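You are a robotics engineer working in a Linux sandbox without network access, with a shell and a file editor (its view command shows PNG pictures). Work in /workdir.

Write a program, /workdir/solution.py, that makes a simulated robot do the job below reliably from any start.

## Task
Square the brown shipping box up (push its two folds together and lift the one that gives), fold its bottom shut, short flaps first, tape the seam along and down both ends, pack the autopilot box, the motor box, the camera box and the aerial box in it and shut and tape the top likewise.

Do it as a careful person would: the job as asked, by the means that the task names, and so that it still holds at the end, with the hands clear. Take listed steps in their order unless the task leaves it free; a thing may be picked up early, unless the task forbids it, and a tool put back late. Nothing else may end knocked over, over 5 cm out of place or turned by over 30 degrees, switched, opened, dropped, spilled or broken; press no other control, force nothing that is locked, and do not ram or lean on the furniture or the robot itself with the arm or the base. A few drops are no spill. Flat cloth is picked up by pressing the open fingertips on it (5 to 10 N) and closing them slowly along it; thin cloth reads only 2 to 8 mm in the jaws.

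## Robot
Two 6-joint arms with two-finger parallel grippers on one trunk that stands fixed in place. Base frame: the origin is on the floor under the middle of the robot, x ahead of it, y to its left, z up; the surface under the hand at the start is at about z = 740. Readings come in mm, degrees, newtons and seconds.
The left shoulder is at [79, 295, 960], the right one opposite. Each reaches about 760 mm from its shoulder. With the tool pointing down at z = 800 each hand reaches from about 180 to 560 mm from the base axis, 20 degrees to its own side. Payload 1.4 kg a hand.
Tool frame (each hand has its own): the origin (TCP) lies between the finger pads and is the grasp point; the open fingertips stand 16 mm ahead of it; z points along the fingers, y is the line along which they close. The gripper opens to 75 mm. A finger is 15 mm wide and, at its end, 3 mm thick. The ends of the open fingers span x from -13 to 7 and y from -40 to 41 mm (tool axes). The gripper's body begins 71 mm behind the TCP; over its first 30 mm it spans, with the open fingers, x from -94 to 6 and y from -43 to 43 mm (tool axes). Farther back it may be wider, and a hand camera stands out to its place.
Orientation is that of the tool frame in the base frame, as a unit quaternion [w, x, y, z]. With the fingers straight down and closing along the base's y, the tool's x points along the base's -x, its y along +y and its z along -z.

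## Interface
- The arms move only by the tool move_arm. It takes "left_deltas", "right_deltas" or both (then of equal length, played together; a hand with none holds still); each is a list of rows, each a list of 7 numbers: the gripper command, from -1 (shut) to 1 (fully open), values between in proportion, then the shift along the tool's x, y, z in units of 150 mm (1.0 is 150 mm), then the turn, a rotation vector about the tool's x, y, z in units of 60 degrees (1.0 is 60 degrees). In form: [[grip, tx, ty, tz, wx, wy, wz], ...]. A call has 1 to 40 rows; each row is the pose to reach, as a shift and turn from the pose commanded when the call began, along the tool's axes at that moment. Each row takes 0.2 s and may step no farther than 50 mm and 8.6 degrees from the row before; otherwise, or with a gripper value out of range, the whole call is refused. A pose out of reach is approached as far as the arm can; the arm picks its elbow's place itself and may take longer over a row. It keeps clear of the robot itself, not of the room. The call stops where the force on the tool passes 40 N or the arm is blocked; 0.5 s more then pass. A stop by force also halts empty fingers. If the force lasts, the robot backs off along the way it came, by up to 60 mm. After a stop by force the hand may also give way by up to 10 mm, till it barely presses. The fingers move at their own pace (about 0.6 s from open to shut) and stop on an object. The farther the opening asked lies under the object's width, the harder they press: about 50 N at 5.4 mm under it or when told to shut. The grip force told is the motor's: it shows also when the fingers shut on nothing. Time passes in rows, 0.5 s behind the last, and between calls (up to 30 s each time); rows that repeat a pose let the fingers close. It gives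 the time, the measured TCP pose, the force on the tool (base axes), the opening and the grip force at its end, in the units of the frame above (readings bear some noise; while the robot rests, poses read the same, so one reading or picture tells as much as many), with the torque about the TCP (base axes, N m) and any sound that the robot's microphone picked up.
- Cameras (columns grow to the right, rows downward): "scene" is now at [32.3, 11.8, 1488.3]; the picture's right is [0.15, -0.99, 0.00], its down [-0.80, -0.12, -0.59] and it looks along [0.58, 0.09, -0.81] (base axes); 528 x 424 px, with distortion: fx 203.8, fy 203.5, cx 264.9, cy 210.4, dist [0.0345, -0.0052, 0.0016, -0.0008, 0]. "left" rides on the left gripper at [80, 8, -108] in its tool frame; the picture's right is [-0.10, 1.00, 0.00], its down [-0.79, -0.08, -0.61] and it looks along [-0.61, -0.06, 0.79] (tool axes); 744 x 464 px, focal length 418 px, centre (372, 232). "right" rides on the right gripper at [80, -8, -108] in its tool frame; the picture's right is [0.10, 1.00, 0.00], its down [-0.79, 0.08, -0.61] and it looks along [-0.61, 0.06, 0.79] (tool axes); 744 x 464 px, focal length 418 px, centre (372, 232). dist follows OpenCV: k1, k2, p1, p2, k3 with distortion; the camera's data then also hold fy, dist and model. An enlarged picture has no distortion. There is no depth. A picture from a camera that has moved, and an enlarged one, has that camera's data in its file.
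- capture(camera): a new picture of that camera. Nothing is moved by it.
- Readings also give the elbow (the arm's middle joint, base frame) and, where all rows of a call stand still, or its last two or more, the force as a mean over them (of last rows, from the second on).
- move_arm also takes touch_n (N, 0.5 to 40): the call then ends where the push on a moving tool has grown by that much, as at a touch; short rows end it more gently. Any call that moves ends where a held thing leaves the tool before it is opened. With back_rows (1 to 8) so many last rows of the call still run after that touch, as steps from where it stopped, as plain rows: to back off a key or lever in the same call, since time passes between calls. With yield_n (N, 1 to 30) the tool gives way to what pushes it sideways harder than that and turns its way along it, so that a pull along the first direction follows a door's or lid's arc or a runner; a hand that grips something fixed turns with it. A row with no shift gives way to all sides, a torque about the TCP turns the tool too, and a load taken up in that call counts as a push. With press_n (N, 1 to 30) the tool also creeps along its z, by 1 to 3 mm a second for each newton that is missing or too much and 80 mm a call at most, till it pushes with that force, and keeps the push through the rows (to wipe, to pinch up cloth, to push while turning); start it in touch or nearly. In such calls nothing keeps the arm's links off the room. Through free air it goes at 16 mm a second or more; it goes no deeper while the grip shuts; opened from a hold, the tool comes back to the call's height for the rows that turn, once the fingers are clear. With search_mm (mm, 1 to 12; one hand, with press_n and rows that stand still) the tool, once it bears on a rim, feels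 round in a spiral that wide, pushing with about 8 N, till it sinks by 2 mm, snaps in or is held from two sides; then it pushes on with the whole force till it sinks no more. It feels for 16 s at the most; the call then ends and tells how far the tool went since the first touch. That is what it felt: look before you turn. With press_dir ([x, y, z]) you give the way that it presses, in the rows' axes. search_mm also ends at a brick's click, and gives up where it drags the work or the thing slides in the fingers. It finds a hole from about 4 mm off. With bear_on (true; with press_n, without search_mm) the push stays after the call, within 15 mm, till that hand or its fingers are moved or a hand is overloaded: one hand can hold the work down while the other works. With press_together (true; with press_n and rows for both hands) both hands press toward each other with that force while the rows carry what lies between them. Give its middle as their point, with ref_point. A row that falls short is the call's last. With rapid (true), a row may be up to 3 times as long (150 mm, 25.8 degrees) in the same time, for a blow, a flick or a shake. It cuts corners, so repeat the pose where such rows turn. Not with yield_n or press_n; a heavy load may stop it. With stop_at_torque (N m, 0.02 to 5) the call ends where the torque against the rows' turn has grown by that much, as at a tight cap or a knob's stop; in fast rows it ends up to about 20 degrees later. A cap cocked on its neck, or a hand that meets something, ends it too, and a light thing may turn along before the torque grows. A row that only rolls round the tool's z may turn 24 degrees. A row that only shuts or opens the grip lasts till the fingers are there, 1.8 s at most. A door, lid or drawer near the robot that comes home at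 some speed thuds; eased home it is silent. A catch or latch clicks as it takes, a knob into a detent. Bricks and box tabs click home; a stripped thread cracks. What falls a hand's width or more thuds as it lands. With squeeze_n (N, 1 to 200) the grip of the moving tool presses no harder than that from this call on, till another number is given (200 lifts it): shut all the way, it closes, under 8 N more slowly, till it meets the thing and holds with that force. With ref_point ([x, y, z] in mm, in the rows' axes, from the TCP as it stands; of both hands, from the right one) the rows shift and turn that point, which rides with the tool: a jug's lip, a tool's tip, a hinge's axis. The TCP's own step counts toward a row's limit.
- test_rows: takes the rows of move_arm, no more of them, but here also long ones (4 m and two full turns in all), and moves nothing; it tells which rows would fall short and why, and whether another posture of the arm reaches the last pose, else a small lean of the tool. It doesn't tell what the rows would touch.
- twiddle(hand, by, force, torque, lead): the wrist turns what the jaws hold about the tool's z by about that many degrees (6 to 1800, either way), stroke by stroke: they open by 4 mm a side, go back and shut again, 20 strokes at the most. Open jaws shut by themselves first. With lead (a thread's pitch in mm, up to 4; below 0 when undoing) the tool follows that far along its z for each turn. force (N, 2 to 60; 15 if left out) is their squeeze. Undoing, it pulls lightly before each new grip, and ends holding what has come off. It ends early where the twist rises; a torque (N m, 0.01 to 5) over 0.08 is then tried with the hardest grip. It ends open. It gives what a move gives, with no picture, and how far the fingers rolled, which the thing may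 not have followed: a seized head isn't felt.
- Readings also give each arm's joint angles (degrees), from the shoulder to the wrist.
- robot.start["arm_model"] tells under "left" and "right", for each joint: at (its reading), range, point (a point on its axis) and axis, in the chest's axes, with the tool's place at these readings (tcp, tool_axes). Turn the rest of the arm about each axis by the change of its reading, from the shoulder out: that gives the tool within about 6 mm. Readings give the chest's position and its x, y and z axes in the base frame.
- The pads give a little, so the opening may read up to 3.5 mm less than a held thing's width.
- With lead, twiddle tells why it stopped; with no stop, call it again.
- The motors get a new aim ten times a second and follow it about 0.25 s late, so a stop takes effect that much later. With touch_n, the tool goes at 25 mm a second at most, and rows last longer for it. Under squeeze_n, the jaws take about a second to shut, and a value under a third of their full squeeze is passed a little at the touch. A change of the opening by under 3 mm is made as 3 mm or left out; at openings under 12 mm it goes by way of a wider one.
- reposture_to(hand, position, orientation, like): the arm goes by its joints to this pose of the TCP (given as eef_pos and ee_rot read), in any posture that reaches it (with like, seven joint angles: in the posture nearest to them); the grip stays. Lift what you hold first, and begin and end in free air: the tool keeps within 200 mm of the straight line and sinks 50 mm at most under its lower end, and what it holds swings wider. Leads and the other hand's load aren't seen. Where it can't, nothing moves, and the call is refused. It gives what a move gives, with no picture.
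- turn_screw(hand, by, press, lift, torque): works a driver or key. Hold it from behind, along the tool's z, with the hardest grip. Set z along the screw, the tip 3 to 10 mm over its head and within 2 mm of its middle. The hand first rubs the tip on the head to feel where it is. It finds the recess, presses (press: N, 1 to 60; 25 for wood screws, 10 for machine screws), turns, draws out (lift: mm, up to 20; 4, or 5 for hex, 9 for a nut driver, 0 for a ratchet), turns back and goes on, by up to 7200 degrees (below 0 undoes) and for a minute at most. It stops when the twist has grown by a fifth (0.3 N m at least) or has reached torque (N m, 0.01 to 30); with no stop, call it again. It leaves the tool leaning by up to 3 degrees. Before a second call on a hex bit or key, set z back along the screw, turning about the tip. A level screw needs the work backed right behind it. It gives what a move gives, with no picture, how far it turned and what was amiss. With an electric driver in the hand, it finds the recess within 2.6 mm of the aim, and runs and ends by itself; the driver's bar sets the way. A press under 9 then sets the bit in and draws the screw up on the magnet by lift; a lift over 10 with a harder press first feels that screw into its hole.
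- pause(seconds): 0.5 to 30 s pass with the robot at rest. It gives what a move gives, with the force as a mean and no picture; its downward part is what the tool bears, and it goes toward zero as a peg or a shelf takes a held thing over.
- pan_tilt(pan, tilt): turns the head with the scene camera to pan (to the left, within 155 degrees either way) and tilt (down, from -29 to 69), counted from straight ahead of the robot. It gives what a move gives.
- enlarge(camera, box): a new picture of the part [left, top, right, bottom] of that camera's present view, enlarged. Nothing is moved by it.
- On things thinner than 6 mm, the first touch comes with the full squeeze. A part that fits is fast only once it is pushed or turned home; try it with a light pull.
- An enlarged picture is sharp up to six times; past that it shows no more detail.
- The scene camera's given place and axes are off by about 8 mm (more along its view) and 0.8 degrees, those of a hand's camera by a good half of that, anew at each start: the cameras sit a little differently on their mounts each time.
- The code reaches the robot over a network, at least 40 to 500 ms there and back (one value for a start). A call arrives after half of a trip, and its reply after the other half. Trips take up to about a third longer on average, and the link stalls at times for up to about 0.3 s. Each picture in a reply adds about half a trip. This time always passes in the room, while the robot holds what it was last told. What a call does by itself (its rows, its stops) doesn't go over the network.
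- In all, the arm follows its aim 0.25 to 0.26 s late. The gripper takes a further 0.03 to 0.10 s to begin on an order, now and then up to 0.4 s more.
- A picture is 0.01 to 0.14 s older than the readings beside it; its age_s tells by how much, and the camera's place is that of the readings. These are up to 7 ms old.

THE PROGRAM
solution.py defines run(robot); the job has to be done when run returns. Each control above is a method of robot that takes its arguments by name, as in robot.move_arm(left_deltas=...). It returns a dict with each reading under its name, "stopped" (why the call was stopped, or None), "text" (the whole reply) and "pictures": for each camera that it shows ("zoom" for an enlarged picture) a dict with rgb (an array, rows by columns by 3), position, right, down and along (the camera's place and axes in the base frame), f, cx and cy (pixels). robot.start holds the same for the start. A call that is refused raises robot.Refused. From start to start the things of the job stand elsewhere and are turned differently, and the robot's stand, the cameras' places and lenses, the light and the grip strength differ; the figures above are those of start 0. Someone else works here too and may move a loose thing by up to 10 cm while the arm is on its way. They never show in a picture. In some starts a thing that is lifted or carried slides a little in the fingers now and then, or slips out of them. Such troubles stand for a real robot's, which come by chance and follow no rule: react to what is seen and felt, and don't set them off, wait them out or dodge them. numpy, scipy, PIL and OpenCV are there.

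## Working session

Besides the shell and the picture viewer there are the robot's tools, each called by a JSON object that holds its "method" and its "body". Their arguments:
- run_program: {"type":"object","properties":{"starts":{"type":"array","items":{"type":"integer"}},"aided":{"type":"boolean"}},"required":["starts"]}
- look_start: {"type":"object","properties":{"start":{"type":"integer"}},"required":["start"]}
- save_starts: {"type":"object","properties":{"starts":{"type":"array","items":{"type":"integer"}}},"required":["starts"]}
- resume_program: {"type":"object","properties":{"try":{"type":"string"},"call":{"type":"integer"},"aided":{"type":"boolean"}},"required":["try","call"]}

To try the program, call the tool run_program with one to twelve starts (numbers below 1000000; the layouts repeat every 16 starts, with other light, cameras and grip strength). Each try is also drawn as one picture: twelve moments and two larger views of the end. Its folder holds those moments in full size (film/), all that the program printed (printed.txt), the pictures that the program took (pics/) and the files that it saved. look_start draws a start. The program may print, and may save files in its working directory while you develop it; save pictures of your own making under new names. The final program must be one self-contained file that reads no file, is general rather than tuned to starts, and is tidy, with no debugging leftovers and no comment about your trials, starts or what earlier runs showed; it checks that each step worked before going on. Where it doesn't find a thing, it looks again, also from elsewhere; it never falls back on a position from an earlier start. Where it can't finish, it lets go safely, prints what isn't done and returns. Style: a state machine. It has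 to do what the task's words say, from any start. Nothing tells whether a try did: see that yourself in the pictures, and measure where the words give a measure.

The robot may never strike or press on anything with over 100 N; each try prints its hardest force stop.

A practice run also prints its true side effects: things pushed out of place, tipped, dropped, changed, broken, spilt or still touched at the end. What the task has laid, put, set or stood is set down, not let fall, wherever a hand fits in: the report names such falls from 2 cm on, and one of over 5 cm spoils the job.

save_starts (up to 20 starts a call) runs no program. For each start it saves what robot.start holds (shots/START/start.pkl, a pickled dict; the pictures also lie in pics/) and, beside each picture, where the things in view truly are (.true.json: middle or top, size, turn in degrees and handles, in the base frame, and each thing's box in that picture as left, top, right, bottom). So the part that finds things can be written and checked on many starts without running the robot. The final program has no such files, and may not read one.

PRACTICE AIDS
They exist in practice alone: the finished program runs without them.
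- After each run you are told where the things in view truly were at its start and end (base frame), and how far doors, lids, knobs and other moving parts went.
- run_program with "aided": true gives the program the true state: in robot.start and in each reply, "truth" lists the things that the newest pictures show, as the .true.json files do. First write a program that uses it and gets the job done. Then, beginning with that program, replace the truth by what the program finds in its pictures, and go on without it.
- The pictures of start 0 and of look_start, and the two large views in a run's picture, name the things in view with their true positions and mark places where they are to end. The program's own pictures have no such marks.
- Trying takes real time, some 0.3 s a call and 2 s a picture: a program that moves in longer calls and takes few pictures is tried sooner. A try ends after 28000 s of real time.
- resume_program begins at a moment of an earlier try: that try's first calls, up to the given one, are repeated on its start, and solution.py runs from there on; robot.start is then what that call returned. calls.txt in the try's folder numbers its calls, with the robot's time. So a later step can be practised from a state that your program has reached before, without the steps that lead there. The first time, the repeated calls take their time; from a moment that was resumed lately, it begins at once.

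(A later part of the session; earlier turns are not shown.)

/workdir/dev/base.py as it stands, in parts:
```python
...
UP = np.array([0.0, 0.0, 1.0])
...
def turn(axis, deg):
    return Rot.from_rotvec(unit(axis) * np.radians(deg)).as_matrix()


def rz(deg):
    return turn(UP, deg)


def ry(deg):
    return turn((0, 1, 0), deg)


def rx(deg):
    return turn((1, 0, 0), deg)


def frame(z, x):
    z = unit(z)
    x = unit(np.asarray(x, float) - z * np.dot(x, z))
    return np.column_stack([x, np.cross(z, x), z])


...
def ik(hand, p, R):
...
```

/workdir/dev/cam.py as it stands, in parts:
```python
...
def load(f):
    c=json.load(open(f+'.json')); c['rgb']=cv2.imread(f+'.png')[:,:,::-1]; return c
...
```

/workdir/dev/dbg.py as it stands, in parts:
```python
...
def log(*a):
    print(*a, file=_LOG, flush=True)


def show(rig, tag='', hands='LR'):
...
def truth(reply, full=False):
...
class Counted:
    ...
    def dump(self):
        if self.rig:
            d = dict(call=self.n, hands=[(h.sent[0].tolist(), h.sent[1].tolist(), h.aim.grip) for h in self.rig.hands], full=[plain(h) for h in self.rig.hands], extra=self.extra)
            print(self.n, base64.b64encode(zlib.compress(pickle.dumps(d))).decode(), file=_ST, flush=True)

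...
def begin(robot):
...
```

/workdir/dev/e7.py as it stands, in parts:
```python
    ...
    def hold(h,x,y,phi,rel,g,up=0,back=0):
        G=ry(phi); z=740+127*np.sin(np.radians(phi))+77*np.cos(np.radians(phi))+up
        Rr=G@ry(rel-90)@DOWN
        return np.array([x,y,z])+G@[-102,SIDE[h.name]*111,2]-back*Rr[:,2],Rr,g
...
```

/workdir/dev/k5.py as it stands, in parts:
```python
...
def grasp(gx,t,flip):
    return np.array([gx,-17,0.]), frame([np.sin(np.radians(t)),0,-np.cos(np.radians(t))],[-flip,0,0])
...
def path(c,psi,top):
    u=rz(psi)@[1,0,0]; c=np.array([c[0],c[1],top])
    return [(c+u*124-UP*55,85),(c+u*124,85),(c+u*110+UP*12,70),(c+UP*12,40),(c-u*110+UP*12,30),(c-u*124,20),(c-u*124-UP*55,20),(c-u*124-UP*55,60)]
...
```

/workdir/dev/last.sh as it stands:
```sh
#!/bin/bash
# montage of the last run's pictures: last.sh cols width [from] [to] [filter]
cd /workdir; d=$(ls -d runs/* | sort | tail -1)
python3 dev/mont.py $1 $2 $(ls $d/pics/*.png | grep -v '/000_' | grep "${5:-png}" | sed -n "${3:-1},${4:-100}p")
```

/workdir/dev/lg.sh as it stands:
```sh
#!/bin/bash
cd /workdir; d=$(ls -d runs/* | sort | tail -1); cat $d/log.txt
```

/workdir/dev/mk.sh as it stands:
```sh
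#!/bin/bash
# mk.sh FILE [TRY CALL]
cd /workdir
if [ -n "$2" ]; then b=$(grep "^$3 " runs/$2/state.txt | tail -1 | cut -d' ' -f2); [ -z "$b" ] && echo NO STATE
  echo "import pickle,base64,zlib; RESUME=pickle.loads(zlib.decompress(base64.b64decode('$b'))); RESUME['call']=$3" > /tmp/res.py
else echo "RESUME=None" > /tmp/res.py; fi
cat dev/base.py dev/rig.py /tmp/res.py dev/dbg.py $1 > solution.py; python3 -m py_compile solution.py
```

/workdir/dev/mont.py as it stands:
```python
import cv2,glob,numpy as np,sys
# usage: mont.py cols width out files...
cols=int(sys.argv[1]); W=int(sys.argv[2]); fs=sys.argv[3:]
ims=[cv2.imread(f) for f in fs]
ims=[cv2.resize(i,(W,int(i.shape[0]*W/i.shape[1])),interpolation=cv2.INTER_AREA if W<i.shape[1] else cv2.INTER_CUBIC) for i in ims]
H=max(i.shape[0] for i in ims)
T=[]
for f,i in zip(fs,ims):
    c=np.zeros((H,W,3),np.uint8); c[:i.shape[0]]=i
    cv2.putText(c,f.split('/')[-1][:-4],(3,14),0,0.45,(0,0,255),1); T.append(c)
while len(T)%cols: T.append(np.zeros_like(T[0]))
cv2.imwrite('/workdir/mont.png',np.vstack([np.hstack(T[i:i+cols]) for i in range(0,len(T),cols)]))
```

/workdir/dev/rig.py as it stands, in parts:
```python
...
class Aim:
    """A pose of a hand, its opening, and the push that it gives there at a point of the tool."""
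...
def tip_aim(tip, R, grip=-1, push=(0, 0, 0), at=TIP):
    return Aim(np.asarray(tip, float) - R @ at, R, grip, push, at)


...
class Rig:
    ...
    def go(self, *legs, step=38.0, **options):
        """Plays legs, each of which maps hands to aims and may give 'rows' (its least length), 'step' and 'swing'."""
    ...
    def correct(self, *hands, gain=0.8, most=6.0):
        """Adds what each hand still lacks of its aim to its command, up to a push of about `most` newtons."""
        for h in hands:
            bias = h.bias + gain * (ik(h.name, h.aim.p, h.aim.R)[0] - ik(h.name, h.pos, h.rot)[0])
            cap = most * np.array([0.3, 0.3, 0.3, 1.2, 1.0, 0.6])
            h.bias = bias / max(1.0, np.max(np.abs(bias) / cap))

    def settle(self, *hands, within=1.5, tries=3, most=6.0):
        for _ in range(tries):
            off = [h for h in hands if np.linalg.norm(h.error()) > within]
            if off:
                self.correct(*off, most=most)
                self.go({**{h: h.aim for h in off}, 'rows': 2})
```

```bash
cd /workdir; cat > /tmp/a.py <<'E'
import sys; sys.path.insert(0,'/workdir/dev')
from k5 import *
for P in ((480,-463),(400,-460),(430,-560),(380,-640),(530,-470)):
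  for t in (0,12,25):
    s=''
    for yaw in (-130,-110,50,65,80,95,110):
        G=rz(yaw); o=[]
        for flip,tt in ((-1,t),(1,0)):
            g=grasp(-45,tt,flip); o.append(min(ik('right',np.array([*P,z]),G@g[1])[1] for z in (769,830)))
        s+=' %d:%3.0f/%3.0f'%(yaw,*o)
    print(P,t,s)
E
python3 /tmp/a.py; python3 - <<'E'
import json,glob
for n in range(16):
    for f in sorted(glob.glob(f'/workdir/shots/{n}/pics/*.true.json')):
        g=[t for t in json.load(open(f))['things'] if 'gun' in t['name']]
        if g: print(n,g[0]['centre'],g[0]['yaw'],end='; '); break
E
```

```text
(480, -463) 0  -130: 26/ 15 -110: 29/ 28 50: 15/ 26 65: 29/ 28 80: 27/ 22 95: 24/  7 110: 22/ -9
(480, -463) 12  -130: 17/ 15 -110: 28/ 28 50: 19/ 26 65: 29/ 28 80: 21/ 22 95: 13/  7 110:  4/ -9
(480, -463) 25  -130:  5/ 15 -110: 25/ 28 50: 23/ 26 65: 28/ 28 80: 13/ 22 95: -7/  7 110:-32/ -9
(400, -460) 0  -130: 38/ 20 -110: 30/ 39 50: 20/ 38 65: 35/ 34 80: 38/ 19 95: 37/  4 110: 36/-12
(400, -460) 12  -130: 33/ 20 -110: 35/ 39 50: 25/ 38 65: 38/ 34 80: 32/ 19 95: 27/  4 110: 22/-12
(400, -460) 25  -130: 25/ 20 -110: 39/ 39 50: 30/ 38 65: 35/ 34 80: 25/ 19 95: 15/  4 110:  7/-12
(430, -560) 0  -130: 27/ 29 -110: 18/ 26 50: 29/ 27 65: 27/ 23 80: 24/  8 95: 22/ -8 110: 20/-24
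(430, -560) 12  -130: 24/ 29 -110: 23/ 26 50: 29/ 27 65: 21/ 23 80: 13/  8 95:  3/ -8 110:-13/-24
(430, -560) 25  -130: 19/ 29 -110: 27/ 26 50: 28/ 27 65: 14/ 23 80: -6/  8 95:-32/ -8 110:-52/-24
(380, -640) 0  -130: 26/ 24 -110:  6/ 20 50: 24/ 26 65: 21/ 11 80: 18/ -4 95: 16/-20 110: 14/-36
(380, -640) 12  -130: 28/ 24 -110: 10/ 20 50: 20/ 26 65: 10/ 11 80:-10/ -4 95:-25/-20 110:-35/-36
(380, -640) 25  -130: 27/ 24 -110: 13/ 20 50: 13/ 26 65:-14/ 11 80:-41/ -4 95:-62/-20 110:-77/-36
(530, -470) 0  -130:  9/ 13 -110: 16/ 16 50: 13/  9 65: 17/ 15 80: 13/ 19 95:  5/  8 110:-14/ -8
(530, -470) 12  -130:-21/ 13 -110: 14/ 16 50: 16/  9 65: 18/ 15 80:  3/ 19 95:-27/  8 110:-46/ -8
(530, -470) 25  -130:-43/ 13 -110: 10/ 16 50: 20/  9 65: 17/ 15 80:-21/ 19 95:-52/  8 110:-79/ -8
1 [420.0, -653.0, 769.0] -20.0; 6 [417.0, -525.0, 769.0] -4.0; 9 [575.0, -629.0, 769.0] -2.0; 10 [414.0, -470.0, 769.0] -10.0; 
```

```bash
cd /workdir; cat > dev/e11.py <<'E'

DOWN = frame([0,0,-1],[-1,0,0])
def gun_grasp(t,flip): return frame([np.sin(np.radians(t)),0,-np.cos(np.radians(t))],[-flip,0,0])
def run(robot):
    robot, rig = begin(robot); L, R = rig.hands
    def pic(tag):
        show(rig,tag); T=truth(robot.enlarge(camera='scene', box=[150, 90, 370, 266])); return T
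    rig.go({L:Aim(L.aim.p+[-20,70,50]),R:Aim(R.aim.p+[-20,-70,50])})
    G=rz(4); P=np.array([525,-443,769.])+G@[-45,-17,0]
    rig.go({R:Aim(P+UP*90,G@gun_grasp(0,1),.6),'swing':1}); rig.settle(R); rig.go({R:Aim(P),'step':20}); rig.settle(R); show(rig,'at gun','R')
    rig.go({R:Aim(grip=-1),'rows':4}); R.weight=5.5; R.weight_at=gun_grasp(0,1).T@[55,17,0]
    G=rz(60); P=np.array([460,-480,769.])
    rig.go({R:Aim(R.aim.p+UP*25),'rows':3},{R:Aim(P+UP*25,G@gun_grasp(0,1))},{R:Aim(P),'step':8}); show(rig,'down','R'); R.weight=0
    rig.go({R:Aim(P),'rows':2},{R:Aim(grip=.6),'rows':3},{R:Aim(P+UP*100)},{R:Aim(np.array([380,-330,1020.]),ry(-20)@DOWN,-1),'swing':1})
    T=truth(robot.capture(camera='scene'),True)
    def pinch(c,yaw,up=0,g=-1):
        B=rz(yaw); Rr=B@ry(-40)@DOWN
        return {L:Aim(np.array([*c,972+up])+B@[-30,-77,0],Rr,g)}
    c0=(442,-41); c1=(460,-50)
    rig.go({**pinch(c0,-84,60,.3),'swing':1},pinch(c0,-84,0,.3)); rig.settle(L); pic('pinch')
    rig.go({**pinch(c0,-84),'rows':4},pinch((450,-45),-57,3),pinch(c1,-30,3),pinch(c1,-30,0),{**pinch(c1,-30,0,.3),'rows':3},pinch(c1,-30,60,.3)); T=pic('turned')
    c=np.array(T['B inside']['top'][:2]+[916.5]); B=rz(T['B inside']['yaw']); log(T['B inside'])
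    def long(h,th,r=60,off=3,f=None):
        s=h.side; t=np.radians(th); w=np.array([0,-s*np.sin(t),np.cos(t)]); n=np.array([0,-s*np.cos(t),-np.sin(t)])
        lean=np.interp(th,[0,90],[45,25])
        if f is None: f=1.5*np.interp(th,[0,22,60,95,135],[.05,.15,.25,.3,.35])/r*1000
        Rr=B@rx(-s*lean)@ry(-25 if s>0 else -5)@(frame([0,0,-1],[0,s,0]) if s<0 else rz(-35)@DOWN)
        return tip_aim(c+B@([-s*35,s*73,0]+w*r-n*off),Rr,-1,B@n*f)
    def both(*a,**k): return {h:long(h,*a,**k) for h in (L,R)}
    rig.go({L:Aim(L.aim.p+B@[0,150,20],grip=-1)},{**both(0,70,50,0),'swing':1},both(0,60,15,0)); pic('near')
    for th in (15,30,50,70,90):
        rig.go({**both(th),'step':12}); pic('fold%d'%th); rig.correct(L,R,gain=.4,most=3)
    rig.go({**both(90,f=10),'rows':3}); pic('down')
    robot.extra=(c.tolist(),B.tolist()); robot.dump()
E
dev/mk.sh dev/e11.py 039_start3 87; sed -i "s/s.r\['truth'\]=s.start\['truth'\]=\(.*\)$/s.r['truth']=s.start['truth']=\1\n        if os.environ.get('IN'): [t.update(top=eval(os.environ['IN'])[:3],yaw=eval(os.environ['IN'])[3]) for t in s.r['truth'] if 'inside' in t['name']]/" dev/fake.py; IN="[460,-50,911,-30]" python3 dev/fake.py
```

```text
dry ok
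```

{"method": "resume_program", "body": {"try": "039_start3", "call": 87, "aided": true}}

```text
start 3: the program ran to its end; ended at 221 s after 34 calls; force stops 0; side effects: spares carton back bottom is still touched; spares carton front bottom is still touched; picture: runs/040_start3/film.png
truly, at the start (base frame, mm): brown shipping box middle [433.0, -64.0, 742.0], turned -90.0 degrees; autopilot box middle [334.0, 151.0, 755.0], turned 113.0 degrees; brown shipping box inside top [389.0, -64.0, 818.0], turned -90.0 degrees; motor box middle [576.0, 230.0, 760.0], turned 79.0 degrees; camera box middle [478.0, 144.0, 757.0], turned 5.0 degrees; aerial box middle [615.0, 132.0, 755.0], turned -86.0 degrees; brown shipping box front bottom flap middle [344.0, -64.0, 742.0], turned to 0.0 degrees (shut 90.0, open 0.0); brown shipping box left bottom flap middle [348.0, -29.0, 748.0], turned to 0.0 degrees (shut 90.0, open 0.0); brown shipping box back bottom flap middle [344.0, -214.0, 751.0], turned to 0.0 degrees (shut 90.0, open 0.0); brown shipping box left wall middle [433.0, -29.0, 748.0], turned to 2.0 degrees (shut 90.0, open 0.0); brown shipping box back wall middle [433.0, -214.0, 751.0], turned to 178.0 degrees (shut 90.0, open 0.0); brown shipping box left top flap middle [518.0, -29.0, 748.0], turned to 0.0 degrees (shut 90.0, open 0.0); brown shipping box front top flap middle [522.0, -64.0, 742.0], turned to 0.0 degrees (shut 90.0, open 0.0); brown shipping box back top flap middle [522.0, -214.0, 751.0], turned to 0.0 degrees (shut 90.0, open 0.0)
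truly, at the end (base frame, mm): brown shipping box middle [528.0, -121.0, 866.0], turned 16.0 degrees; autopilot box middle [334.0, 151.0, 755.0], turned 113.0 degrees; brown shipping box inside top [506.0, -47.0, 910.0], turned 16.0 degrees; motor box middle [576.0, 230.0, 760.0], turned 79.0 degrees; camera box middle [478.0, 144.0, 757.0], turned 5.0 degrees; aerial box middle [615.0, 132.0, 755.0], turned -86.0 degrees; brown shipping box front bottom flap middle [524.0, -109.0, 952.0], turned to 19.0 degrees (shut 90.0, open 0.0); brown shipping box back bottom flap middle [488.0, 21.0, 954.0], turned to 10.4 degrees (shut 90.0, open 0.0); brown shipping box back wall middle [486.0, 27.0, 866.0], turned to 90.9 degrees (shut 90.0, open 0.0); brown shipping box left bottom flap middle [436.0, -68.0, 916.0], turned to 84.9 degrees (shut 90.0, open 0.0); brown shipping box left wall middle [400.0, -78.0, 866.0], turned to 89.1 degrees (shut 90.0, open 0.0); brown shipping box right bottom flap middle [578.0, -25.0, 920.0], turned to 78.5 degrees (shut 90.0, open 0.0); brown shipping box back top flap middle [485.0, 32.0, 777.0], turned to -7.1 degrees (shut 90.0, open 0.0); brown shipping box right wall middle [614.0, -15.0, 866.0], turned to 89.1 degrees (shut 90.0, open 0.0); brown shipping box left top flap middle [400.0, -78.0, 781.0], turned to -0.0 degrees (shut 90.0, open 0.0); brown shipping box front top flap middle [526.0, -115.0, 777.0], turned to 8.6 degrees (shut 90.0, open 0.0)
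truly, parts that move: brown shipping box front bottom flap turns from 90 (shut) to 0 (open) degrees: 0 at the start, -2.3 to 19 on the way, 19 at the end; brown shipping box left bottom flap turns from 90 (shut) to 0 (open) degrees: 0 at the start, -1.5 to 150.4 on the way, 84.9 at the end; brown shipping box back bottom flap turns from 90 (shut) to 0 (open) degrees: 0 at the start, -1.6 to 10.4 on the way, 10.4 at the end; brown shipping box left wall turns from 90 (shut) to 0 (open) degrees: 2 at the start, 2 to 89.2 on the way, 89.1 at the end; brown shipping box back wall turns from 90 (shut) to 0 (open) degrees: 178 at the start, 90.8 to 178 on the way, 90.9 at the end; brown shipping box left top flap turns from 90 (shut) to 0 (open) degrees: 0 at the start, 0 to 0 on the way, -0 at the end; brown shipping box front top flap turns from 90 (shut) to 0 (open) degrees: 0 at the start, 0 to 8.6 on the way, 8.6 at the end; brown shipping box back top flap turns from 90 (shut) to 0 (open) degrees: 0 at the start, -7.1 to 0.1 on the way, -7.1 at the end
```

```bash
cd /workdir; dev/lg.sh; dev/last.sh 5 300
```

```text
at gun t=185 | R [481 -463 765] e[0 0 12] b[0 2 1 -2 0 0] F[-2 -1 12] w60
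down t=190 | R [463 -479 756] e[3 1 3] b[0 2 1 -2 0 0] F[-1 -1 4] w22
   B[365.0, -49.0, 866.0] y-84.0 t90; back wall=92.6 back_b=-1.4 front_b=-1.4 front_t=1.4 B inside[442.0, -41.0, 911.0] y-84.0 tNone; left wall=87.4 left_b=85.0 right wall=87.4 right_b=76.3 aerial box[615.0, 132.0, 755.0] y-86.0 t0; autopilot box[334.0, 151.0, 755.0] y113.0 t0; camera box[478.0, 144.0, 757.0] y5.0 t0; motor box[576.0, 230.0, 760.0] y79.0 t0; red tape gun[474.0, -427.0, 769.0] y54.0 t0; 
pinch t=201 | L [363 -29 959] e[0 1 -1] b[0 0 0 0 0 0] F[-2 1 -1] w49 | R [389 -329 1006] e[3 1 1] b[0 0 0 0 0 0] F[2 0 1] w0
   B[365.0, -49.0, 866.0] y-84.0 t90; back wall=92.6 back_b=-1.4 front_b=-1.4 front_t=1.4 left wall=87.4 left_b=85.0 right wall=87.4 right_b=76.3 
turned t=207 | L [407 -103 1023] e[3 4 3] b[0 0 0 0 0 0] F[-4 6 -4] w48 | R [388 -329 1006] e[3 1 1] b[0 0 0 0 0 0] F[2 -1 1] w0
   B[424.0, -109.0, 866.0] y-28.0 t90; back wall=92.6 back_b=-1.4 front_t=1.3 left wall=87.4 left_b=85.0 right wall=87.4 right_b=76.2 
{'name': 'brown shipping box inside', 'top': [460.0, -41.0, 911.0], 'size': [208.0, 138.0], 'yaw': -28.0}
near t=211 | L [470 54 971] e[0 1 -5] b[0 0 0 0 0 0] F[7 0 1] w0 | R [449 -136 975] e[-1 -1 -2] b[0 0 0 0 0 0] F[-5 -1 -3] w0
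   B[424.0, -109.0, 866.0] y-28.0 t90; back wall=92.6 back_b=-1.4 front_t=1.3 left wall=87.4 left_b=85.0 right wall=87.4 right_b=76.2 
fold15 t=213 | L [449 30 969] e[-9 2 -6] b[0 0 0 0 0 0] F[0 3 -2] w0 | R [470 -116 976] e[8 -5 0] b[0 0 0 0 0 0] F[-3 -4 -1] w0
   B[488.0, -120.0, 866.0] y-1.0 t90; back wall=91.3 back_b=6.3 front_b=9.2 front_t=1.3 left wall=88.7 left_b=85.0 right wall=88.7 right_b=76.3 
fold30 t=214 | L [440 26 957] e[-11 11 -13] b[0 0 0 -1 0 0] F[0 6 0] w0 | R [482 -109 974] e[13 -11 4] b[0 0 0 0 0 0] F[-4 -8 1] w0
   B[503.0, -118.0, 866.0] y6.0 t90; back wall=90.8 back_b=8.6 front_b=14.7 front_t=1.1 left wall=89.2 left_b=84.9 right wall=89.2 right_b=76.4 
fold50 t=216 | L [427 22 940] e[-16 21 -18] b[0 0 0 -2 0 0] F[4 7 3] w0 | R [500 -104 969] e[22 -21 12] b[1 0 0 1 -1 0] F[1 -8 4] w0
   B[523.0, -111.0, 866.0] y15.0 t90; back wall=91.3 back_b=6.6 front_b=17.7 front_t=1.0 left wall=88.7 left_b=84.9 right wall=88.7 right_b=76.8 
fold70 t=217 | L [429 18 936] e[-8 27 -4] b[0 0 -1 -4 -1 0] F[0 12 8] w0 | R [506 -111 955] e[23 -38 15] b[1 0 0 1 -2 1] F[-2 -13 8] w0
   B[525.0, -112.0, 866.0] y16.0 t90; back wall=90.9 back_b=9.1 back_t=-1.2 front_b=16.8 front_t=2.3 left wall=89.1 left_b=84.9 right wall=89.1 right_b=77.2 
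fold90 t=219 | L [435 15 927] e[0 28 8] b[1 0 0 -4 -1 0] F[-5 13 15] w0 | R [507 -119 955] e[22 -50 36] b[1 0 0 1 -2 0] F[-2 -12 19] w0
   B[527.0, -120.0, 866.0] y16.0 t90; back wall=90.9 back_b=9.7 back_t=-6.4 front_b=17.7 front_t=7.9 left wall=89.1 left_b=84.9 right wall=89.1 right_b=77.7 
down t=220 | L [436 14 926] e[0 27 7] b[1 0 0 -3 -1 0] F[-3 13 16] w0 | R [507 -119 951] e[22 -50 32] b[1 1 0 0 -2 0] F[-3 -14 21] w0
   B[528.0, -120.0, 866.0] y16.0 t90; back wall=90.9 back_b=10.3 back_t=-7.0 front_b=18.8 front_t=8.5 left wall=89.1 left_b=84.9 right wall=89.1 right_b=78.4 
```

View /workdir/mont.png

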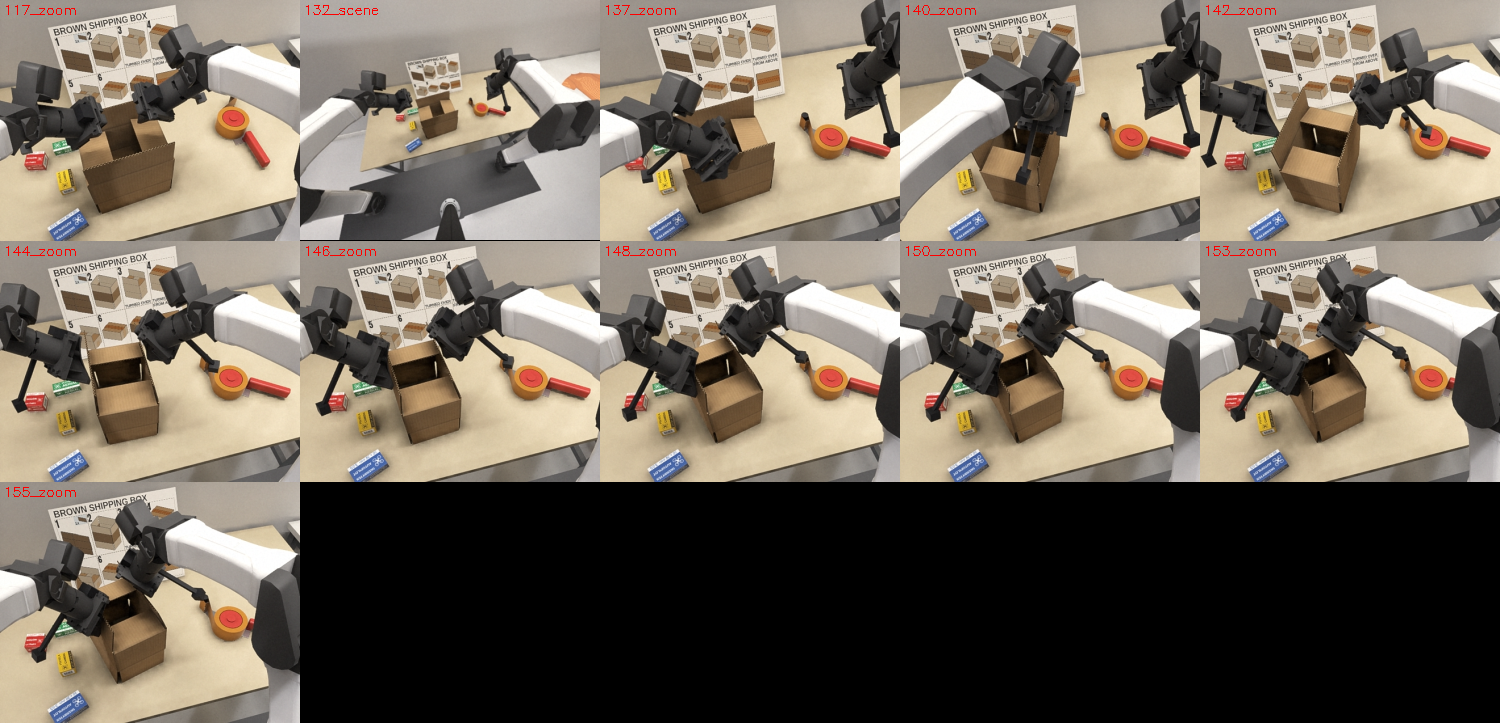

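```bash
cd /workdir
cat > dev/sk.py <<'E'

DOWN = frame([0,0,-1],[-1,0,0])
ROLLER=np.array([142,-51,0.])
def gun_grasp(t,flip): return frame([np.sin(np.radians(t)),0,-np.cos(np.radians(t))],[-flip,0,0])
def crease(th): return np.interp(th,[0,22,60,95,160],[50,140,230,270,330])
def flap_aim(h,hinge,inward,th,r,f,lean,tilt=0,off=3):
    t=np.radians(th); w=inward*np.sin(t)+UP*np.cos(t); n=inward*np.cos(t)-UP*np.sin(t)
    side=np.cross(UP,inward)
    R=turn(inward,h.side*tilt)@turn(side,-lean)@frame(-UP,-inward)
    return tip_aim(hinge+w*r-n*off,R,-1,n*f)
E
cat > dev/e12.py <<'E'
def run(robot):
    robot, rig = begin(robot); L, R = rig.hands
    def pic(tag):
        show(rig,tag); T=truth(robot.enlarge(camera='scene', box=[150, 90, 370, 266])); return T
    c=np.array([443.5,-41,913.]); B=rz(7)
    def short(th,r=58,f=None,off=3):
        return {h:flap_aim(h,c+B@[5,h.side*108,0],B@[0,-h.side,0],th,r,crease(th)/r if f is None else f,np.interp(th,[0,90,135,160],[50,33,20,14]),15,off) for h in (L,R)}
    rig.go({h:Aim(h.aim.p+[-20,h.side*60,20],grip=-1) for h in (L,R)},{**short(0,60,0,50),'swing':1},short(0,58,0,15))
    rig.go(*[{**short(th),'step':12} for th in (22,45,68,90,112,135)]); pic('135')
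    rig.go({**short(155,55),'step':12}); pic('155')
    rig.go({**short(155,55,10),'rows':3}); pic('155+'); rig.go({L:L.aim,'rows':15}); pic('held')
    rig.go(short(135,f=2),short(90,f=0),short(50,f=0),short(20,90,0)); T=pic('rest')
    rig.go({L:Aim(L.aim.p+[-20,70,30]),R:Aim(R.aim.p+[-20,-70,30])})
    G=rz(4); P=np.array([525,-443,769.])+G@[-45,-17,0]; g=gun_grasp(25,1)
    rig.go({R:Aim(P-G@g[:,2]*90,G@g,.6),'swing':1}); rig.settle(R); rig.go({R:Aim(P),'step':20}); rig.settle(R); show(rig,'at gun','R')
    rig.go({R:Aim(grip=-1),'rows':4}); R.weight=5.5; R.weight_at=g.T@[55,17,0]
    G=rz(55); P=np.array([460,-480,769.])
    rig.go({R:Aim(R.aim.p+UP*25),'rows':3},{R:Aim(P+UP*25,G@g)},{R:Aim(P),'step':8}); show(rig,'down','R'); R.weight=0
    rig.go({R:Aim(P),'rows':2},{R:Aim(grip=.6),'rows':3},{R:Aim(P+UP*100)},{R:Aim(np.array([380,-330,1020.]),ry(-20)@DOWN,-1),'swing':1})
    T=truth(robot.capture(camera='scene'),True)
    def pinch(c,yaw,up=0,g=-1):
        B=rz(yaw); Rr=B@ry(-40)@DOWN
        return {L:Aim(np.array([*c,972+up])+B@[-30,-77,0],Rr,g)}
    c0=T['B inside']['top'][:2] if not hasattr(robot._r,'put') else (442,-41); y0=T['B inside']['yaw'] if not hasattr(robot._r,'put') else -84; c1=(460,-58)
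    rig.go({**pinch(c0,y0,60,.3),'swing':1},pinch(c0,y0,0,.3)); rig.settle(L)
    rig.go({**pinch(c0,y0),'rows':4},pinch((450,-50),-57,3),pinch(c1,-32,3),pinch(c1,-32,0),{**pinch(c1,-32,0,.3),'rows':3},pinch(c1,-32,60,.3)); T=pic('turned')
    c=np.array(T['B inside']['top'][:2]+[916.5]); B=rz(T['B inside']['yaw']); log(T['B inside'])
    def long(th,r=55,f=None,off=3):
        return {h:flap_aim(h,c+B@[-20,h.side*74,0],B@[0,-h.side,0],th,r,1.5*crease(th)/r if f is None else f,50,20 if h is L else 0,off) for h in (L,R)}
    rig.go({L:Aim(L.aim.p+B@[0,150,20],grip=-1)},{**long(0,70,0,50),'swing':1},long(0,55,0,15)); pic('near')
    for th in (15,30,50,70,90):
        rig.go({**long(th),'step':12}); pic('fold%d'%th); rig.correct(L,R,gain=.4,most=3)
    rig.go({**long(90,f=11),'rows':3}); pic('down')
    robot.extra=(c.tolist(),B.tolist()); robot.dump()
E
dev/mk.sh "dev/sk.py dev/e12.py" 035_start3 57; IN="[460,-50,911,-30]" python3 dev/fake.py
```

```text
[(424, 'rig.go({L:Aim(L.aim.p+B@[0,150,20],grip=-1)},{**long(0,70,0,'), (380, 'out = go(*a, **k)')] the left hand cannot reach [500.  77. 994.] [ 17.  48.  37.  88.  47. -95.]
```

```bash
cd /workdir; sed -i 's/50,20 if h is L else 0,off/50,40 if h is L else 0,off/' dev/e12.py; dev/mk.sh "dev/sk.py dev/e12.py" 035_start3 57; IN="[460,-50,911,-30]" python3 dev/fake.py
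```

```text
dry ok
```

{"method": "resume_program", "body": {"try": "035_start3", "call": 57, "aided": true}}

```text
start 3: the program crashed; ended at 177 s after 26 calls; force stops 0; side effects: none; picture: runs/041_start3/film.png
truly, at the start (base frame, mm): brown shipping box middle [433.0, -64.0, 742.0], turned -90.0 degrees; autopilot box middle [334.0, 151.0, 755.0], turned 113.0 degrees; brown shipping box inside top [389.0, -64.0, 818.0], turned -90.0 degrees; motor box middle [576.0, 230.0, 760.0], turned 79.0 degrees; camera box middle [478.0, 144.0, 757.0], turned 5.0 degrees; aerial box middle [615.0, 132.0, 755.0], turned -86.0 degrees; brown shipping box front bottom flap middle [344.0, -64.0, 742.0], turned to 0.0 degrees (shut 90.0, open 0.0); brown shipping box left bottom flap middle [348.0, -29.0, 748.0], turned to 0.0 degrees (shut 90.0, open 0.0); brown shipping box back bottom flap middle [344.0, -214.0, 751.0], turned to 0.0 degrees (shut 90.0, open 0.0); brown shipping box left wall middle [433.0, -29.0, 748.0], turned to 2.0 degrees (shut 90.0, open 0.0); brown shipping box back wall middle [433.0, -214.0, 751.0], turned to 178.0 degrees (shut 90.0, open 0.0); brown shipping box left top flap middle [518.0, -29.0, 748.0], turned to 0.0 degrees (shut 90.0, open 0.0); brown shipping box front top flap middle [522.0, -64.0, 742.0], turned to 0.0 degrees (shut 90.0, open 0.0); brown shipping box back top flap middle [522.0, -214.0, 751.0], turned to 0.0 degrees (shut 90.0, open 0.0)
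truly, at the end (base frame, mm): brown shipping box middle [416.0, -115.0, 866.0], turned -31.0 degrees; autopilot box middle [334.0, 151.0, 755.0], turned 113.0 degrees; brown shipping box inside top [456.0, -49.0, 911.0], turned -31.0 degrees; motor box middle [576.0, 230.0, 760.0], turned 79.0 degrees; camera box middle [478.0, 144.0, 757.0], turned 5.0 degrees; aerial box middle [615.0, 132.0, 755.0], turned -86.0 degrees; brown shipping box front bottom flap middle [416.0, -115.0, 955.0], turned to -0.2 degrees (shut 90.0, open 0.0); brown shipping box left bottom flap middle [394.0, -14.0, 906.0], turned to 101.4 degrees (shut 90.0, open 0.0); brown shipping box back bottom flap middle [501.0, 14.0, 955.0], turned to -0.8 degrees (shut 90.0, open 0.0); brown shipping box right bottom flap middle [523.0, -87.0, 908.0], turned to 98.1 degrees (shut 90.0, open 0.0); brown shipping box left wall middle [363.0, 7.0, 866.0], turned to 87.4 degrees (shut 90.0, open 0.0); brown shipping box back wall middle [501.0, 14.0, 866.0], turned to 92.6 degrees (shut 90.0, open 0.0); brown shipping box right wall middle [555.0, -108.0, 866.0], turned to 87.4 degrees (shut 90.0, open 0.0); brown shipping box front top flap middle [417.0, -114.0, 778.0], turned to 0.6 degrees (shut 90.0, open 0.0); brown shipping box left top flap middle [363.0, 7.0, 782.0], turned to 0.0 degrees (shut 90.0, open 0.0); brown shipping box right top flap middle [554.0, -108.0, 782.0], turned to 0.0 degrees (shut 90.0, open 0.0)
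truly, parts that move: brown shipping box front bottom flap turns from 90 (shut) to 0 (open) degrees: 0 at the start, -1.5 to 0 on the way, -0.2 at the end; brown shipping box left bottom flap turns from 90 (shut) to 0 (open) degrees: 0 at the start, -1.5 to 168.3 on the way, 101.4 at the end; brown shipping box back bottom flap turns from 90 (shut) to 0 (open) degrees: 0 at the start, -0.8 to 0.2 on the way, -0.8 at the end; brown shipping box left wall turns from 90 (shut) to 0 (open) degrees: 2 at the start, 2 to 88.9 on the way, 87.4 at the end; brown shipping box back wall turns from 90 (shut) to 0 (open) degrees: 178 at the start, 91.1 to 178 on the way, 92.6 at the end; brown shipping box left top flap turns from 90 (shut) to 0 (open) degrees: 0 at the start, 0 to 0 on the way, 0 at the end; brown shipping box front top flap turns from 90 (shut) to 0 (open) degrees: 0 at the start, 0 to 1.2 on the way, 0.6 at the end; brown shipping box back top flap turns from 90 (shut) to 0 (open) degrees: 0 at the start, 0 to 0.6 on the way, 0.6 at the end
Traceback (most recent call last):
  File "solution.py", line 424, in run
    rig.go({L:Aim(L.aim.p+B@[0,150,20],grip=-1)},{**long(0,70,0,50),'swing':1},long(0,55,0,15)); pic('near')
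    ~~~~~~^^^^^^^^^^^^^^^^^^^^^^^^^^^^^^^^^^^^^^^^^^^^^^^^^^^^^^^^^^^^^^^^^^^^^^^^^^^^^^^^^^^^^
  File "solution.py", line 380, in noted
    out = go(*a, **k)
  File "solution.py", line 224, in go
    raise Trouble('the %s hand cannot reach %s %s' % (h.name, np.round(p), np.round(q)))
<run_path>.Trouble: the left hand cannot reach [503.  82. 994.] [  12.   31.   76.   57.   31. -120.]
```

```bash
cd /workdir; dev/lg.sh; dev/last.sh 5 300 5 14
```

```text
135 t=135 | L [430 38 860] e[-10 14 -14] b[0 0 0 0 0 0] F[0 -1 2] w0 | R [451 -116 865] e[-6 -12 -10] b[0 0 0 0 0 0] F[0 3 3] w0
   B[367.0, -48.0, 866.0] y-83.0 t90; back wall=92.6 back_b=-0.8 front_b=-1.5 front_t=0.8 left wall=87.4 left_b=159.7 right wall=87.4 right_b=143.4 
155 t=136 | L [429 51 858] e[-10 10 -7] b[0 0 0 0 0 0] F[-2 -2 2] w0 | R [453 -130 859] e[-6 -8 -6] b[0 0 0 0 0 0] F[1 5 3] w0
   B[367.0, -44.0, 866.0] y-84.0 t90; back wall=92.2 back_b=-0.8 front_b=-1.5 front_t=0.7 left wall=87.8 left_b=167.3 right wall=87.8 right_b=162.2 
155+ t=138 | L [429 55 857] e[-10 14 -8] b[0 0 0 0 0 0] F[0 -8 4] w0 | R [452 -132 858] e[-6 -10 -7] b[0 0 0 0 0 0] F[-3 8 3] w0
   B[367.0, -44.0, 866.0] y-84.0 t90; back wall=91.1 back_b=-0.8 front_b=-1.5 front_t=0.6 left wall=88.9 left_b=168.3 right wall=88.9 right_b=163.6 
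held t=142 | L [429 55 856] e[-10 14 -8] b[0 0 0 0 0 0] F[1 -7 4] w0 | R [452 -132 858] e[-6 -10 -7] b[0 0 0 0 0 0] F[-2 8 4] w0
   B[367.0, -44.0, 866.0] y-84.0 t90; back wall=91.1 back_b=-0.8 front_b=-1.5 front_t=0.6 left wall=88.9 left_b=168.3 right wall=88.9 right_b=163.6 
rest t=146 | L [439 40 996] e[1 1 -2] b[0 0 0 0 0 0] F[0 0 -2] w0 | R [458 -120 997] e[0 0 -2] b[0 0 0 0 0 0] F[3 0 1] w0
   B[367.0, -44.0, 866.0] y-84.0 t90; back wall=91.1 back_b=-0.8 front_b=-1.5 front_t=0.6 left wall=88.9 left_b=101.5 right wall=88.9 right_b=98.2 
at gun t=155 | R [488 -461 754] e[0 1 0] b[0 0 0 0 0 0] F[-2 1 0] w60
down t=161 | R [468 -476 765] e[4 -2 10] b[0 0 0 0 0 0] F[-2 2 0] w22
   B[367.0, -44.0, 866.0] y-84.0 t90; back wall=91.1 back_b=-0.8 front_b=-1.5 front_t=0.6 B inside[443.0, -36.0, 911.0] y-84.0 tNone; left wall=88.9 left_b=101.5 right wall=88.9 right_b=98.2 aerial box[615.0, 132.0, 755.0] y-86.0 t0; autopilot box[334.0, 151.0, 755.0] y113.0 t0; camera box[478.0, 144.0, 757.0] y5.0 t0; motor box[576.0, 230.0, 760.0] y79.0 t0; red tape gun[475.0, -445.0, 769.0] y51.0 t0; 
turned t=177 | L [404 -110 1019] e[1 3 -1] b[0 0 -1 0 0 0] F[-3 5 -3] w48 | R [384 -329 1005] e[-1 1 0] b[0 0 0 0 0 0] F[0 0 0] w0
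   B[416.0, -115.0, 866.0] y-31.0 t90; back wall=92.6 back_b=-0.8 front_t=0.6 left wall=87.4 left_b=101.4 right wall=87.4 right_b=98.1 
{'name': 'brown shipping box inside', 'top': [456.0, -49.0, 911.0], 'size': [208.0, 138.0], 'yaw': -31.0}
```

View /workdir/mont.png

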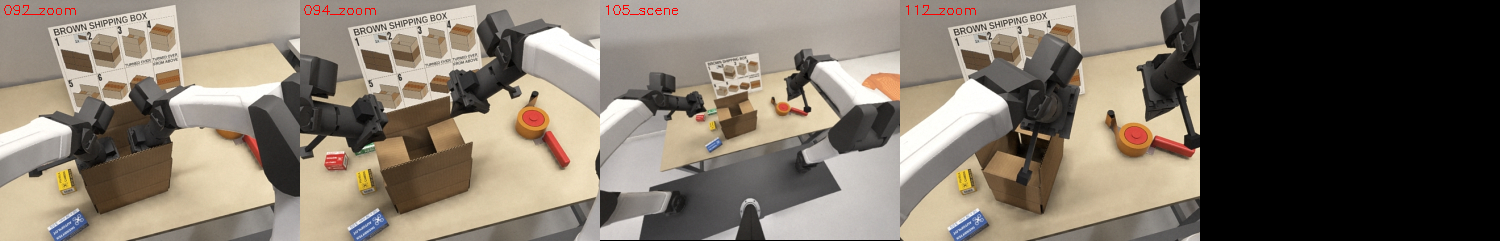

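```bash
cd /workdir; sed -i 's/lean,tilt=0,off=3):/lean,tilt=0,off=3,roll=0):/; s/@frame(-UP,-inward)$/@frame(-UP,-inward)@rz(roll)/' dev/sk.py; cat > dev/e13.py <<'E'
def run(robot):
    robot, rig = begin(robot); L, R = rig.hands
    def pic(tag):
        show(rig,tag); T=truth(robot.enlarge(camera='scene', box=[150, 90, 370, 266])); return T
    c=np.array([456,-49,916.5]); B=rz(-31)
    def long(th,r=55,f=None,off=3):
        return {h:flap_aim(h,c+B@[-20,h.side*74,0],B@[0,-h.side,0],th,r,1.2*crease(th)/r if f is None else f,50,35 if h is L else 0,off,-20 if h is L else 0) for h in (L,R)}
    rig.go({L:Aim(L.aim.p+B@[0,150,20],grip=-1)},{**long(0,70,0,50),'swing':1},long(0,55,0,15)); pic('near')
    for th in (15,30,50,70,90):
        rig.go({**long(th),'step':12}); pic('fold%d'%th); rig.correct(L,R,gain=.4,most=3)
    rig.go({**long(90,f=10),'rows':3}); pic('down'); rig.go({L:L.aim,'rows':10})
    rig.go({L:long(60,f=0)[L]},{L:long(30,f=0)[L]},{L:long(0,80,0,30)[L]}); pic('left off')
    robot.extra=(c.tolist(),B.tolist()); robot.dump()
E
dev/mk.sh "dev/sk.py dev/e13.py" 041_start3 112; python3 dev/fake.py; tail -3 runs/041_start3/calls.txt | cut -c1-200; tail -2 runs/041_start3/state.txt | cut -c1-20
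```

```text
NO STATE
81 171.7 s move_arm
82 176.9 s move_arm
83 177.2 s enlarge
81 eJxrYJlqx8IABrVTN
82 eJxrYJlqx8IABrVTNTraceback (most recent call last):
  File "/workdir/dev/fake.py", line 4, in <module>
    import solution as S
  File "/workdir/solution.py", line 281, in <module>
    import pickle,base64,zlib; RESUME=pickle.loads(zlib.decompress(base64.b64decode(''))); RESUME['call']=112
                                                   ~~~~~~~~~~~~~~~^^^^^^^^^^^^^^^^^^^^^^
zlib.error: Error -5 while decompressing data: incomplete or truncated stream
```

```bash
cd /workdir; dev/mk.sh "dev/sk.py dev/e13.py" 041_start3 82; python3 dev/fake.py
```

```text
dry ok
```

{"method": "resume_program", "body": {"try": "041_start3", "call": 82, "aided": true}}

```text
start 3: the program ran to its end; ended at 197 s after 17 calls; force stops 0; side effects: spares carton front bottom is still touched; picture: runs/042_start3/film.png
truly, at the start (base frame, mm): brown shipping box middle [433.0, -64.0, 742.0], turned -90.0 degrees; autopilot box middle [334.0, 151.0, 755.0], turned 113.0 degrees; brown shipping box inside top [389.0, -64.0, 818.0], turned -90.0 degrees; motor box middle [576.0, 230.0, 760.0], turned 79.0 degrees; camera box middle [478.0, 144.0, 757.0], turned 5.0 degrees; aerial box middle [615.0, 132.0, 755.0], turned -86.0 degrees; brown shipping box front bottom flap middle [344.0, -64.0, 742.0], turned to 0.0 degrees (shut 90.0, open 0.0); brown shipping box left bottom flap middle [348.0, -29.0, 748.0], turned to 0.0 degrees (shut 90.0, open 0.0); brown shipping box back bottom flap middle [344.0, -214.0, 751.0], turned to 0.0 degrees (shut 90.0, open 0.0); brown shipping box left wall middle [433.0, -29.0, 748.0], turned to 2.0 degrees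 (shut 90.0, open 0.0); brown shipping box back wall middle [433.0, -214.0, 751.0], turned to 178.0 degrees (shut 90.0, open 0.0); brown shipping box left top flap middle [518.0, -29.0, 748.0], turned to 0.0 degrees (shut 90.0, open 0.0); brown shipping box front top flap middle [522.0, -64.0, 742.0], turned to 0.0 degrees (shut 90.0, open 0.0); brown shipping box back top flap middle [522.0, -214.0, 751.0], turned to 0.0 degrees (shut 90.0, open 0.0)
truly, at the end (base frame, mm): brown shipping box middle [383.0, -189.0, 866.0], turned -24.0 degrees; autopilot box middle [334.0, 151.0, 755.0], turned 113.0 degrees; motor box middle [576.0, 230.0, 760.0], turned 79.0 degrees; camera box middle [478.0, 144.0, 757.0], turned 5.0 degrees; aerial box middle [615.0, 132.0, 755.0], turned -86.0 degrees; brown shipping box back wall middle [450.0, -51.0, 878.0], turned to 92.6 degrees (shut 90.0, open 0.0); brown shipping box back bottom flap middle [447.0, -59.0, 967.0], turned to 1.3 degrees (shut 90.0, open 0.0); brown shipping box left bottom flap middle [347.0, -95.0, 911.0], turned to 101.0 degrees (shut 90.0, open 0.0); brown shipping box front bottom flap middle [394.0, -164.0, 938.0], turned to 59.4 degrees (shut 90.0, open 0.0); brown shipping box left wall middle [314.0, -75.0, 872.0], turned to 87.4 degrees (shut 90.0, open 0.0); brown shipping box right bottom flap middle [484.0, -152.0, 913.0], turned to 98.1 degrees (shut 90.0, open 0.0); brown shipping box back top flap middle [454.0, -44.0, 790.0], turned to -1.0 degrees (shut 90.0, open 0.0); brown shipping box right wall middle [519.0, -165.0, 872.0], turned to 87.4 degrees (shut 90.0, open 0.0); brown shipping box left top flap middle [317.0, -69.0, 787.0], turned to 0.0 degrees (shut 90.0, open 0.0);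 brown shipping box front top flap middle [387.0, -181.0, 777.0], turned to 3.4 degrees (shut 90.0, open 0.0); brown shipping box right top flap middle [522.0, -159.0, 787.0], turned to 0.0 degrees (shut 90.0, open 0.0)
truly, parts that move: brown shipping box front bottom flap turns from 90 (shut) to 0 (open) degrees: 0 at the start, -1.5 to 59.4 on the way, 59.4 at the end; brown shipping box left bottom flap turns from 90 (shut) to 0 (open) degrees: 0 at the start, -1.5 to 168.3 on the way, 101 at the end; brown shipping box back bottom flap turns from 90 (shut) to 0 (open) degrees: 0 at the start, -0.8 to 12.9 on the way, 1.3 at the end; brown shipping box left wall turns from 90 (shut) to 0 (open) degrees: 2 at the start, 2 to 88.9 on the way, 87.4 at the end; brown shipping box back wall turns from 90 (shut) to 0 (open) degrees: 178 at the start, 91.1 to 178 on the way, 92.6 at the end; brown shipping box left top flap turns from 90 (shut) to 0 (open) degrees: 0 at the start, 0 to 0 on the way, 0 at the end; brown shipping box front top flap turns from 90 (shut) to 0 (open) degrees: 0 at the start, 0 to 4.9 on the way, 3.4 at the end; brown shipping box back top flap turns from 90 (shut) to 0 (open) degrees: 0 at the start, -1 to 0.7 on the way, -1 at the end
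```

```bash
cd /workdir; dev/lg.sh; dev/last.sh 4 380 2 14
```

```text
near t=182 | L [485 37 969] e[1 -1 -2] b[0 0 0 0 0 0] F[6 0 1] w0 | R [389 -115 968] e[-4 0 -4] b[0 0 0 0 0 0] F[-2 -2 -1] w0
   B[416.0, -115.0, 866.0] y-31.0 t90; back wall=92.6 back_b=-0.8 back_t=0.6 front_t=0.6 left wall=87.4 left_b=101.4 right wall=87.4 right_b=98.1 
fold15 t=184 | L [477 21 967] e[6 6 -3] b[0 0 0 0 0 0] F[6 4 2] w0 | R [403 -97 965] e[-3 -5 -6] b[0 0 0 0 0 0] F[-6 -5 0] w0
   B[416.0, -115.0, 866.0] y-31.0 t90; back wall=92.6 back_b=8.4 back_t=0.7 front_b=11.6 front_t=0.7 left wall=87.4 left_b=101.4 right wall=87.4 right_b=98.1 
fold30 t=185 | L [478 16 961] e[14 13 -5] b[0 0 0 0 0 0] F[7 6 2] w0 | R [408 -88 958] e[-6 -7 -8] b[0 0 0 0 0 0] F[-5 -6 2] w0
   B[416.0, -115.0, 866.0] y-31.0 t90; back wall=92.6 back_b=12.9 back_t=0.6 front_b=22.6 front_t=0.8 left wall=87.4 left_b=101.4 right wall=87.4 right_b=98.1 
fold50 t=187 | L [472 11 942] e[16 20 -13] b[1 0 0 1 -1 0] F[10 8 3] w0 | R [413 -77 943] e[-8 -10 -11] b[0 0 0 -1 -1 0] F[-4 -7 3] w0
   B[409.0, -125.0, 866.0] y-32.0 t90; back wall=92.6 back_b=11.4 front_b=52.0 front_t=4.9 left wall=87.4 left_b=101.3 right wall=87.4 right_b=98.1 
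fold70 t=188 | L [432 -20 921] e[-19 -2 -17] b[1 0 0 0 -2 0] F[2 0 1] w0 | R [422 -61 925] e[-5 -2 -14] b[0 0 -1 -2 -1 0] F[0 -1 2] w0
   B[390.0, -174.0, 866.0] y-23.0 t90; back wall=92.6 back_b=1.4 back_t=-1.0 front_b=37.6 front_t=2.0 left wall=87.4 left_b=101.0 right wall=87.4 right_b=98.1 
fold90 t=190 | L [433 -20 896] e[-16 3 -23] b[0 0 -1 -1 -3 0] F[0 0 1] w0 | R [425 -54 913] e[-4 1 -7] b[0 0 -1 -2 -1 0] F[0 0 4] w0
   B[389.0, -177.0, 866.0] y-24.0 t89; back wall=92.6 back_b=1.4 back_t=-1.0 front_b=46.8 front_t=2.0 left wall=87.4 left_b=101.0 right wall=87.4 right_b=98.1 
down t=192 | L [431 -8 879] e[-18 15 -40] b[0 -1 -1 -1 -3 0] F[3 -1 1] w0 | R [420 -64 895] e[-9 -9 -24] b[0 -1 -1 -3 -1 0] F[-1 -1 3] w0
   B[383.0, -189.0, 866.0] y-24.0 t85; back wall=92.6 back_b=1.4 back_t=-1.0 front_b=59.2 front_t=3.4 left wall=87.4 left_b=101.0 right wall=87.4 right_b=98.1 
left off t=197 | L [498 44 1015] e[6 -7 18] b[0 -1 -1 -1 -3 0] F[5 0 2] w0 | R [420 -64 895] e[-10 -9 -25] b[0 -1 -1 -3 -1 0] F[0 -1 2] w0
   B[383.0, -189.0, 866.0] y-24.0 t85; back wall=92.6 back_b=1.3 back_t=-1.0 front_b=59.4 front_t=3.4 left wall=87.4 left_b=101.0 right wall=87.4 right_b=98.1 
```

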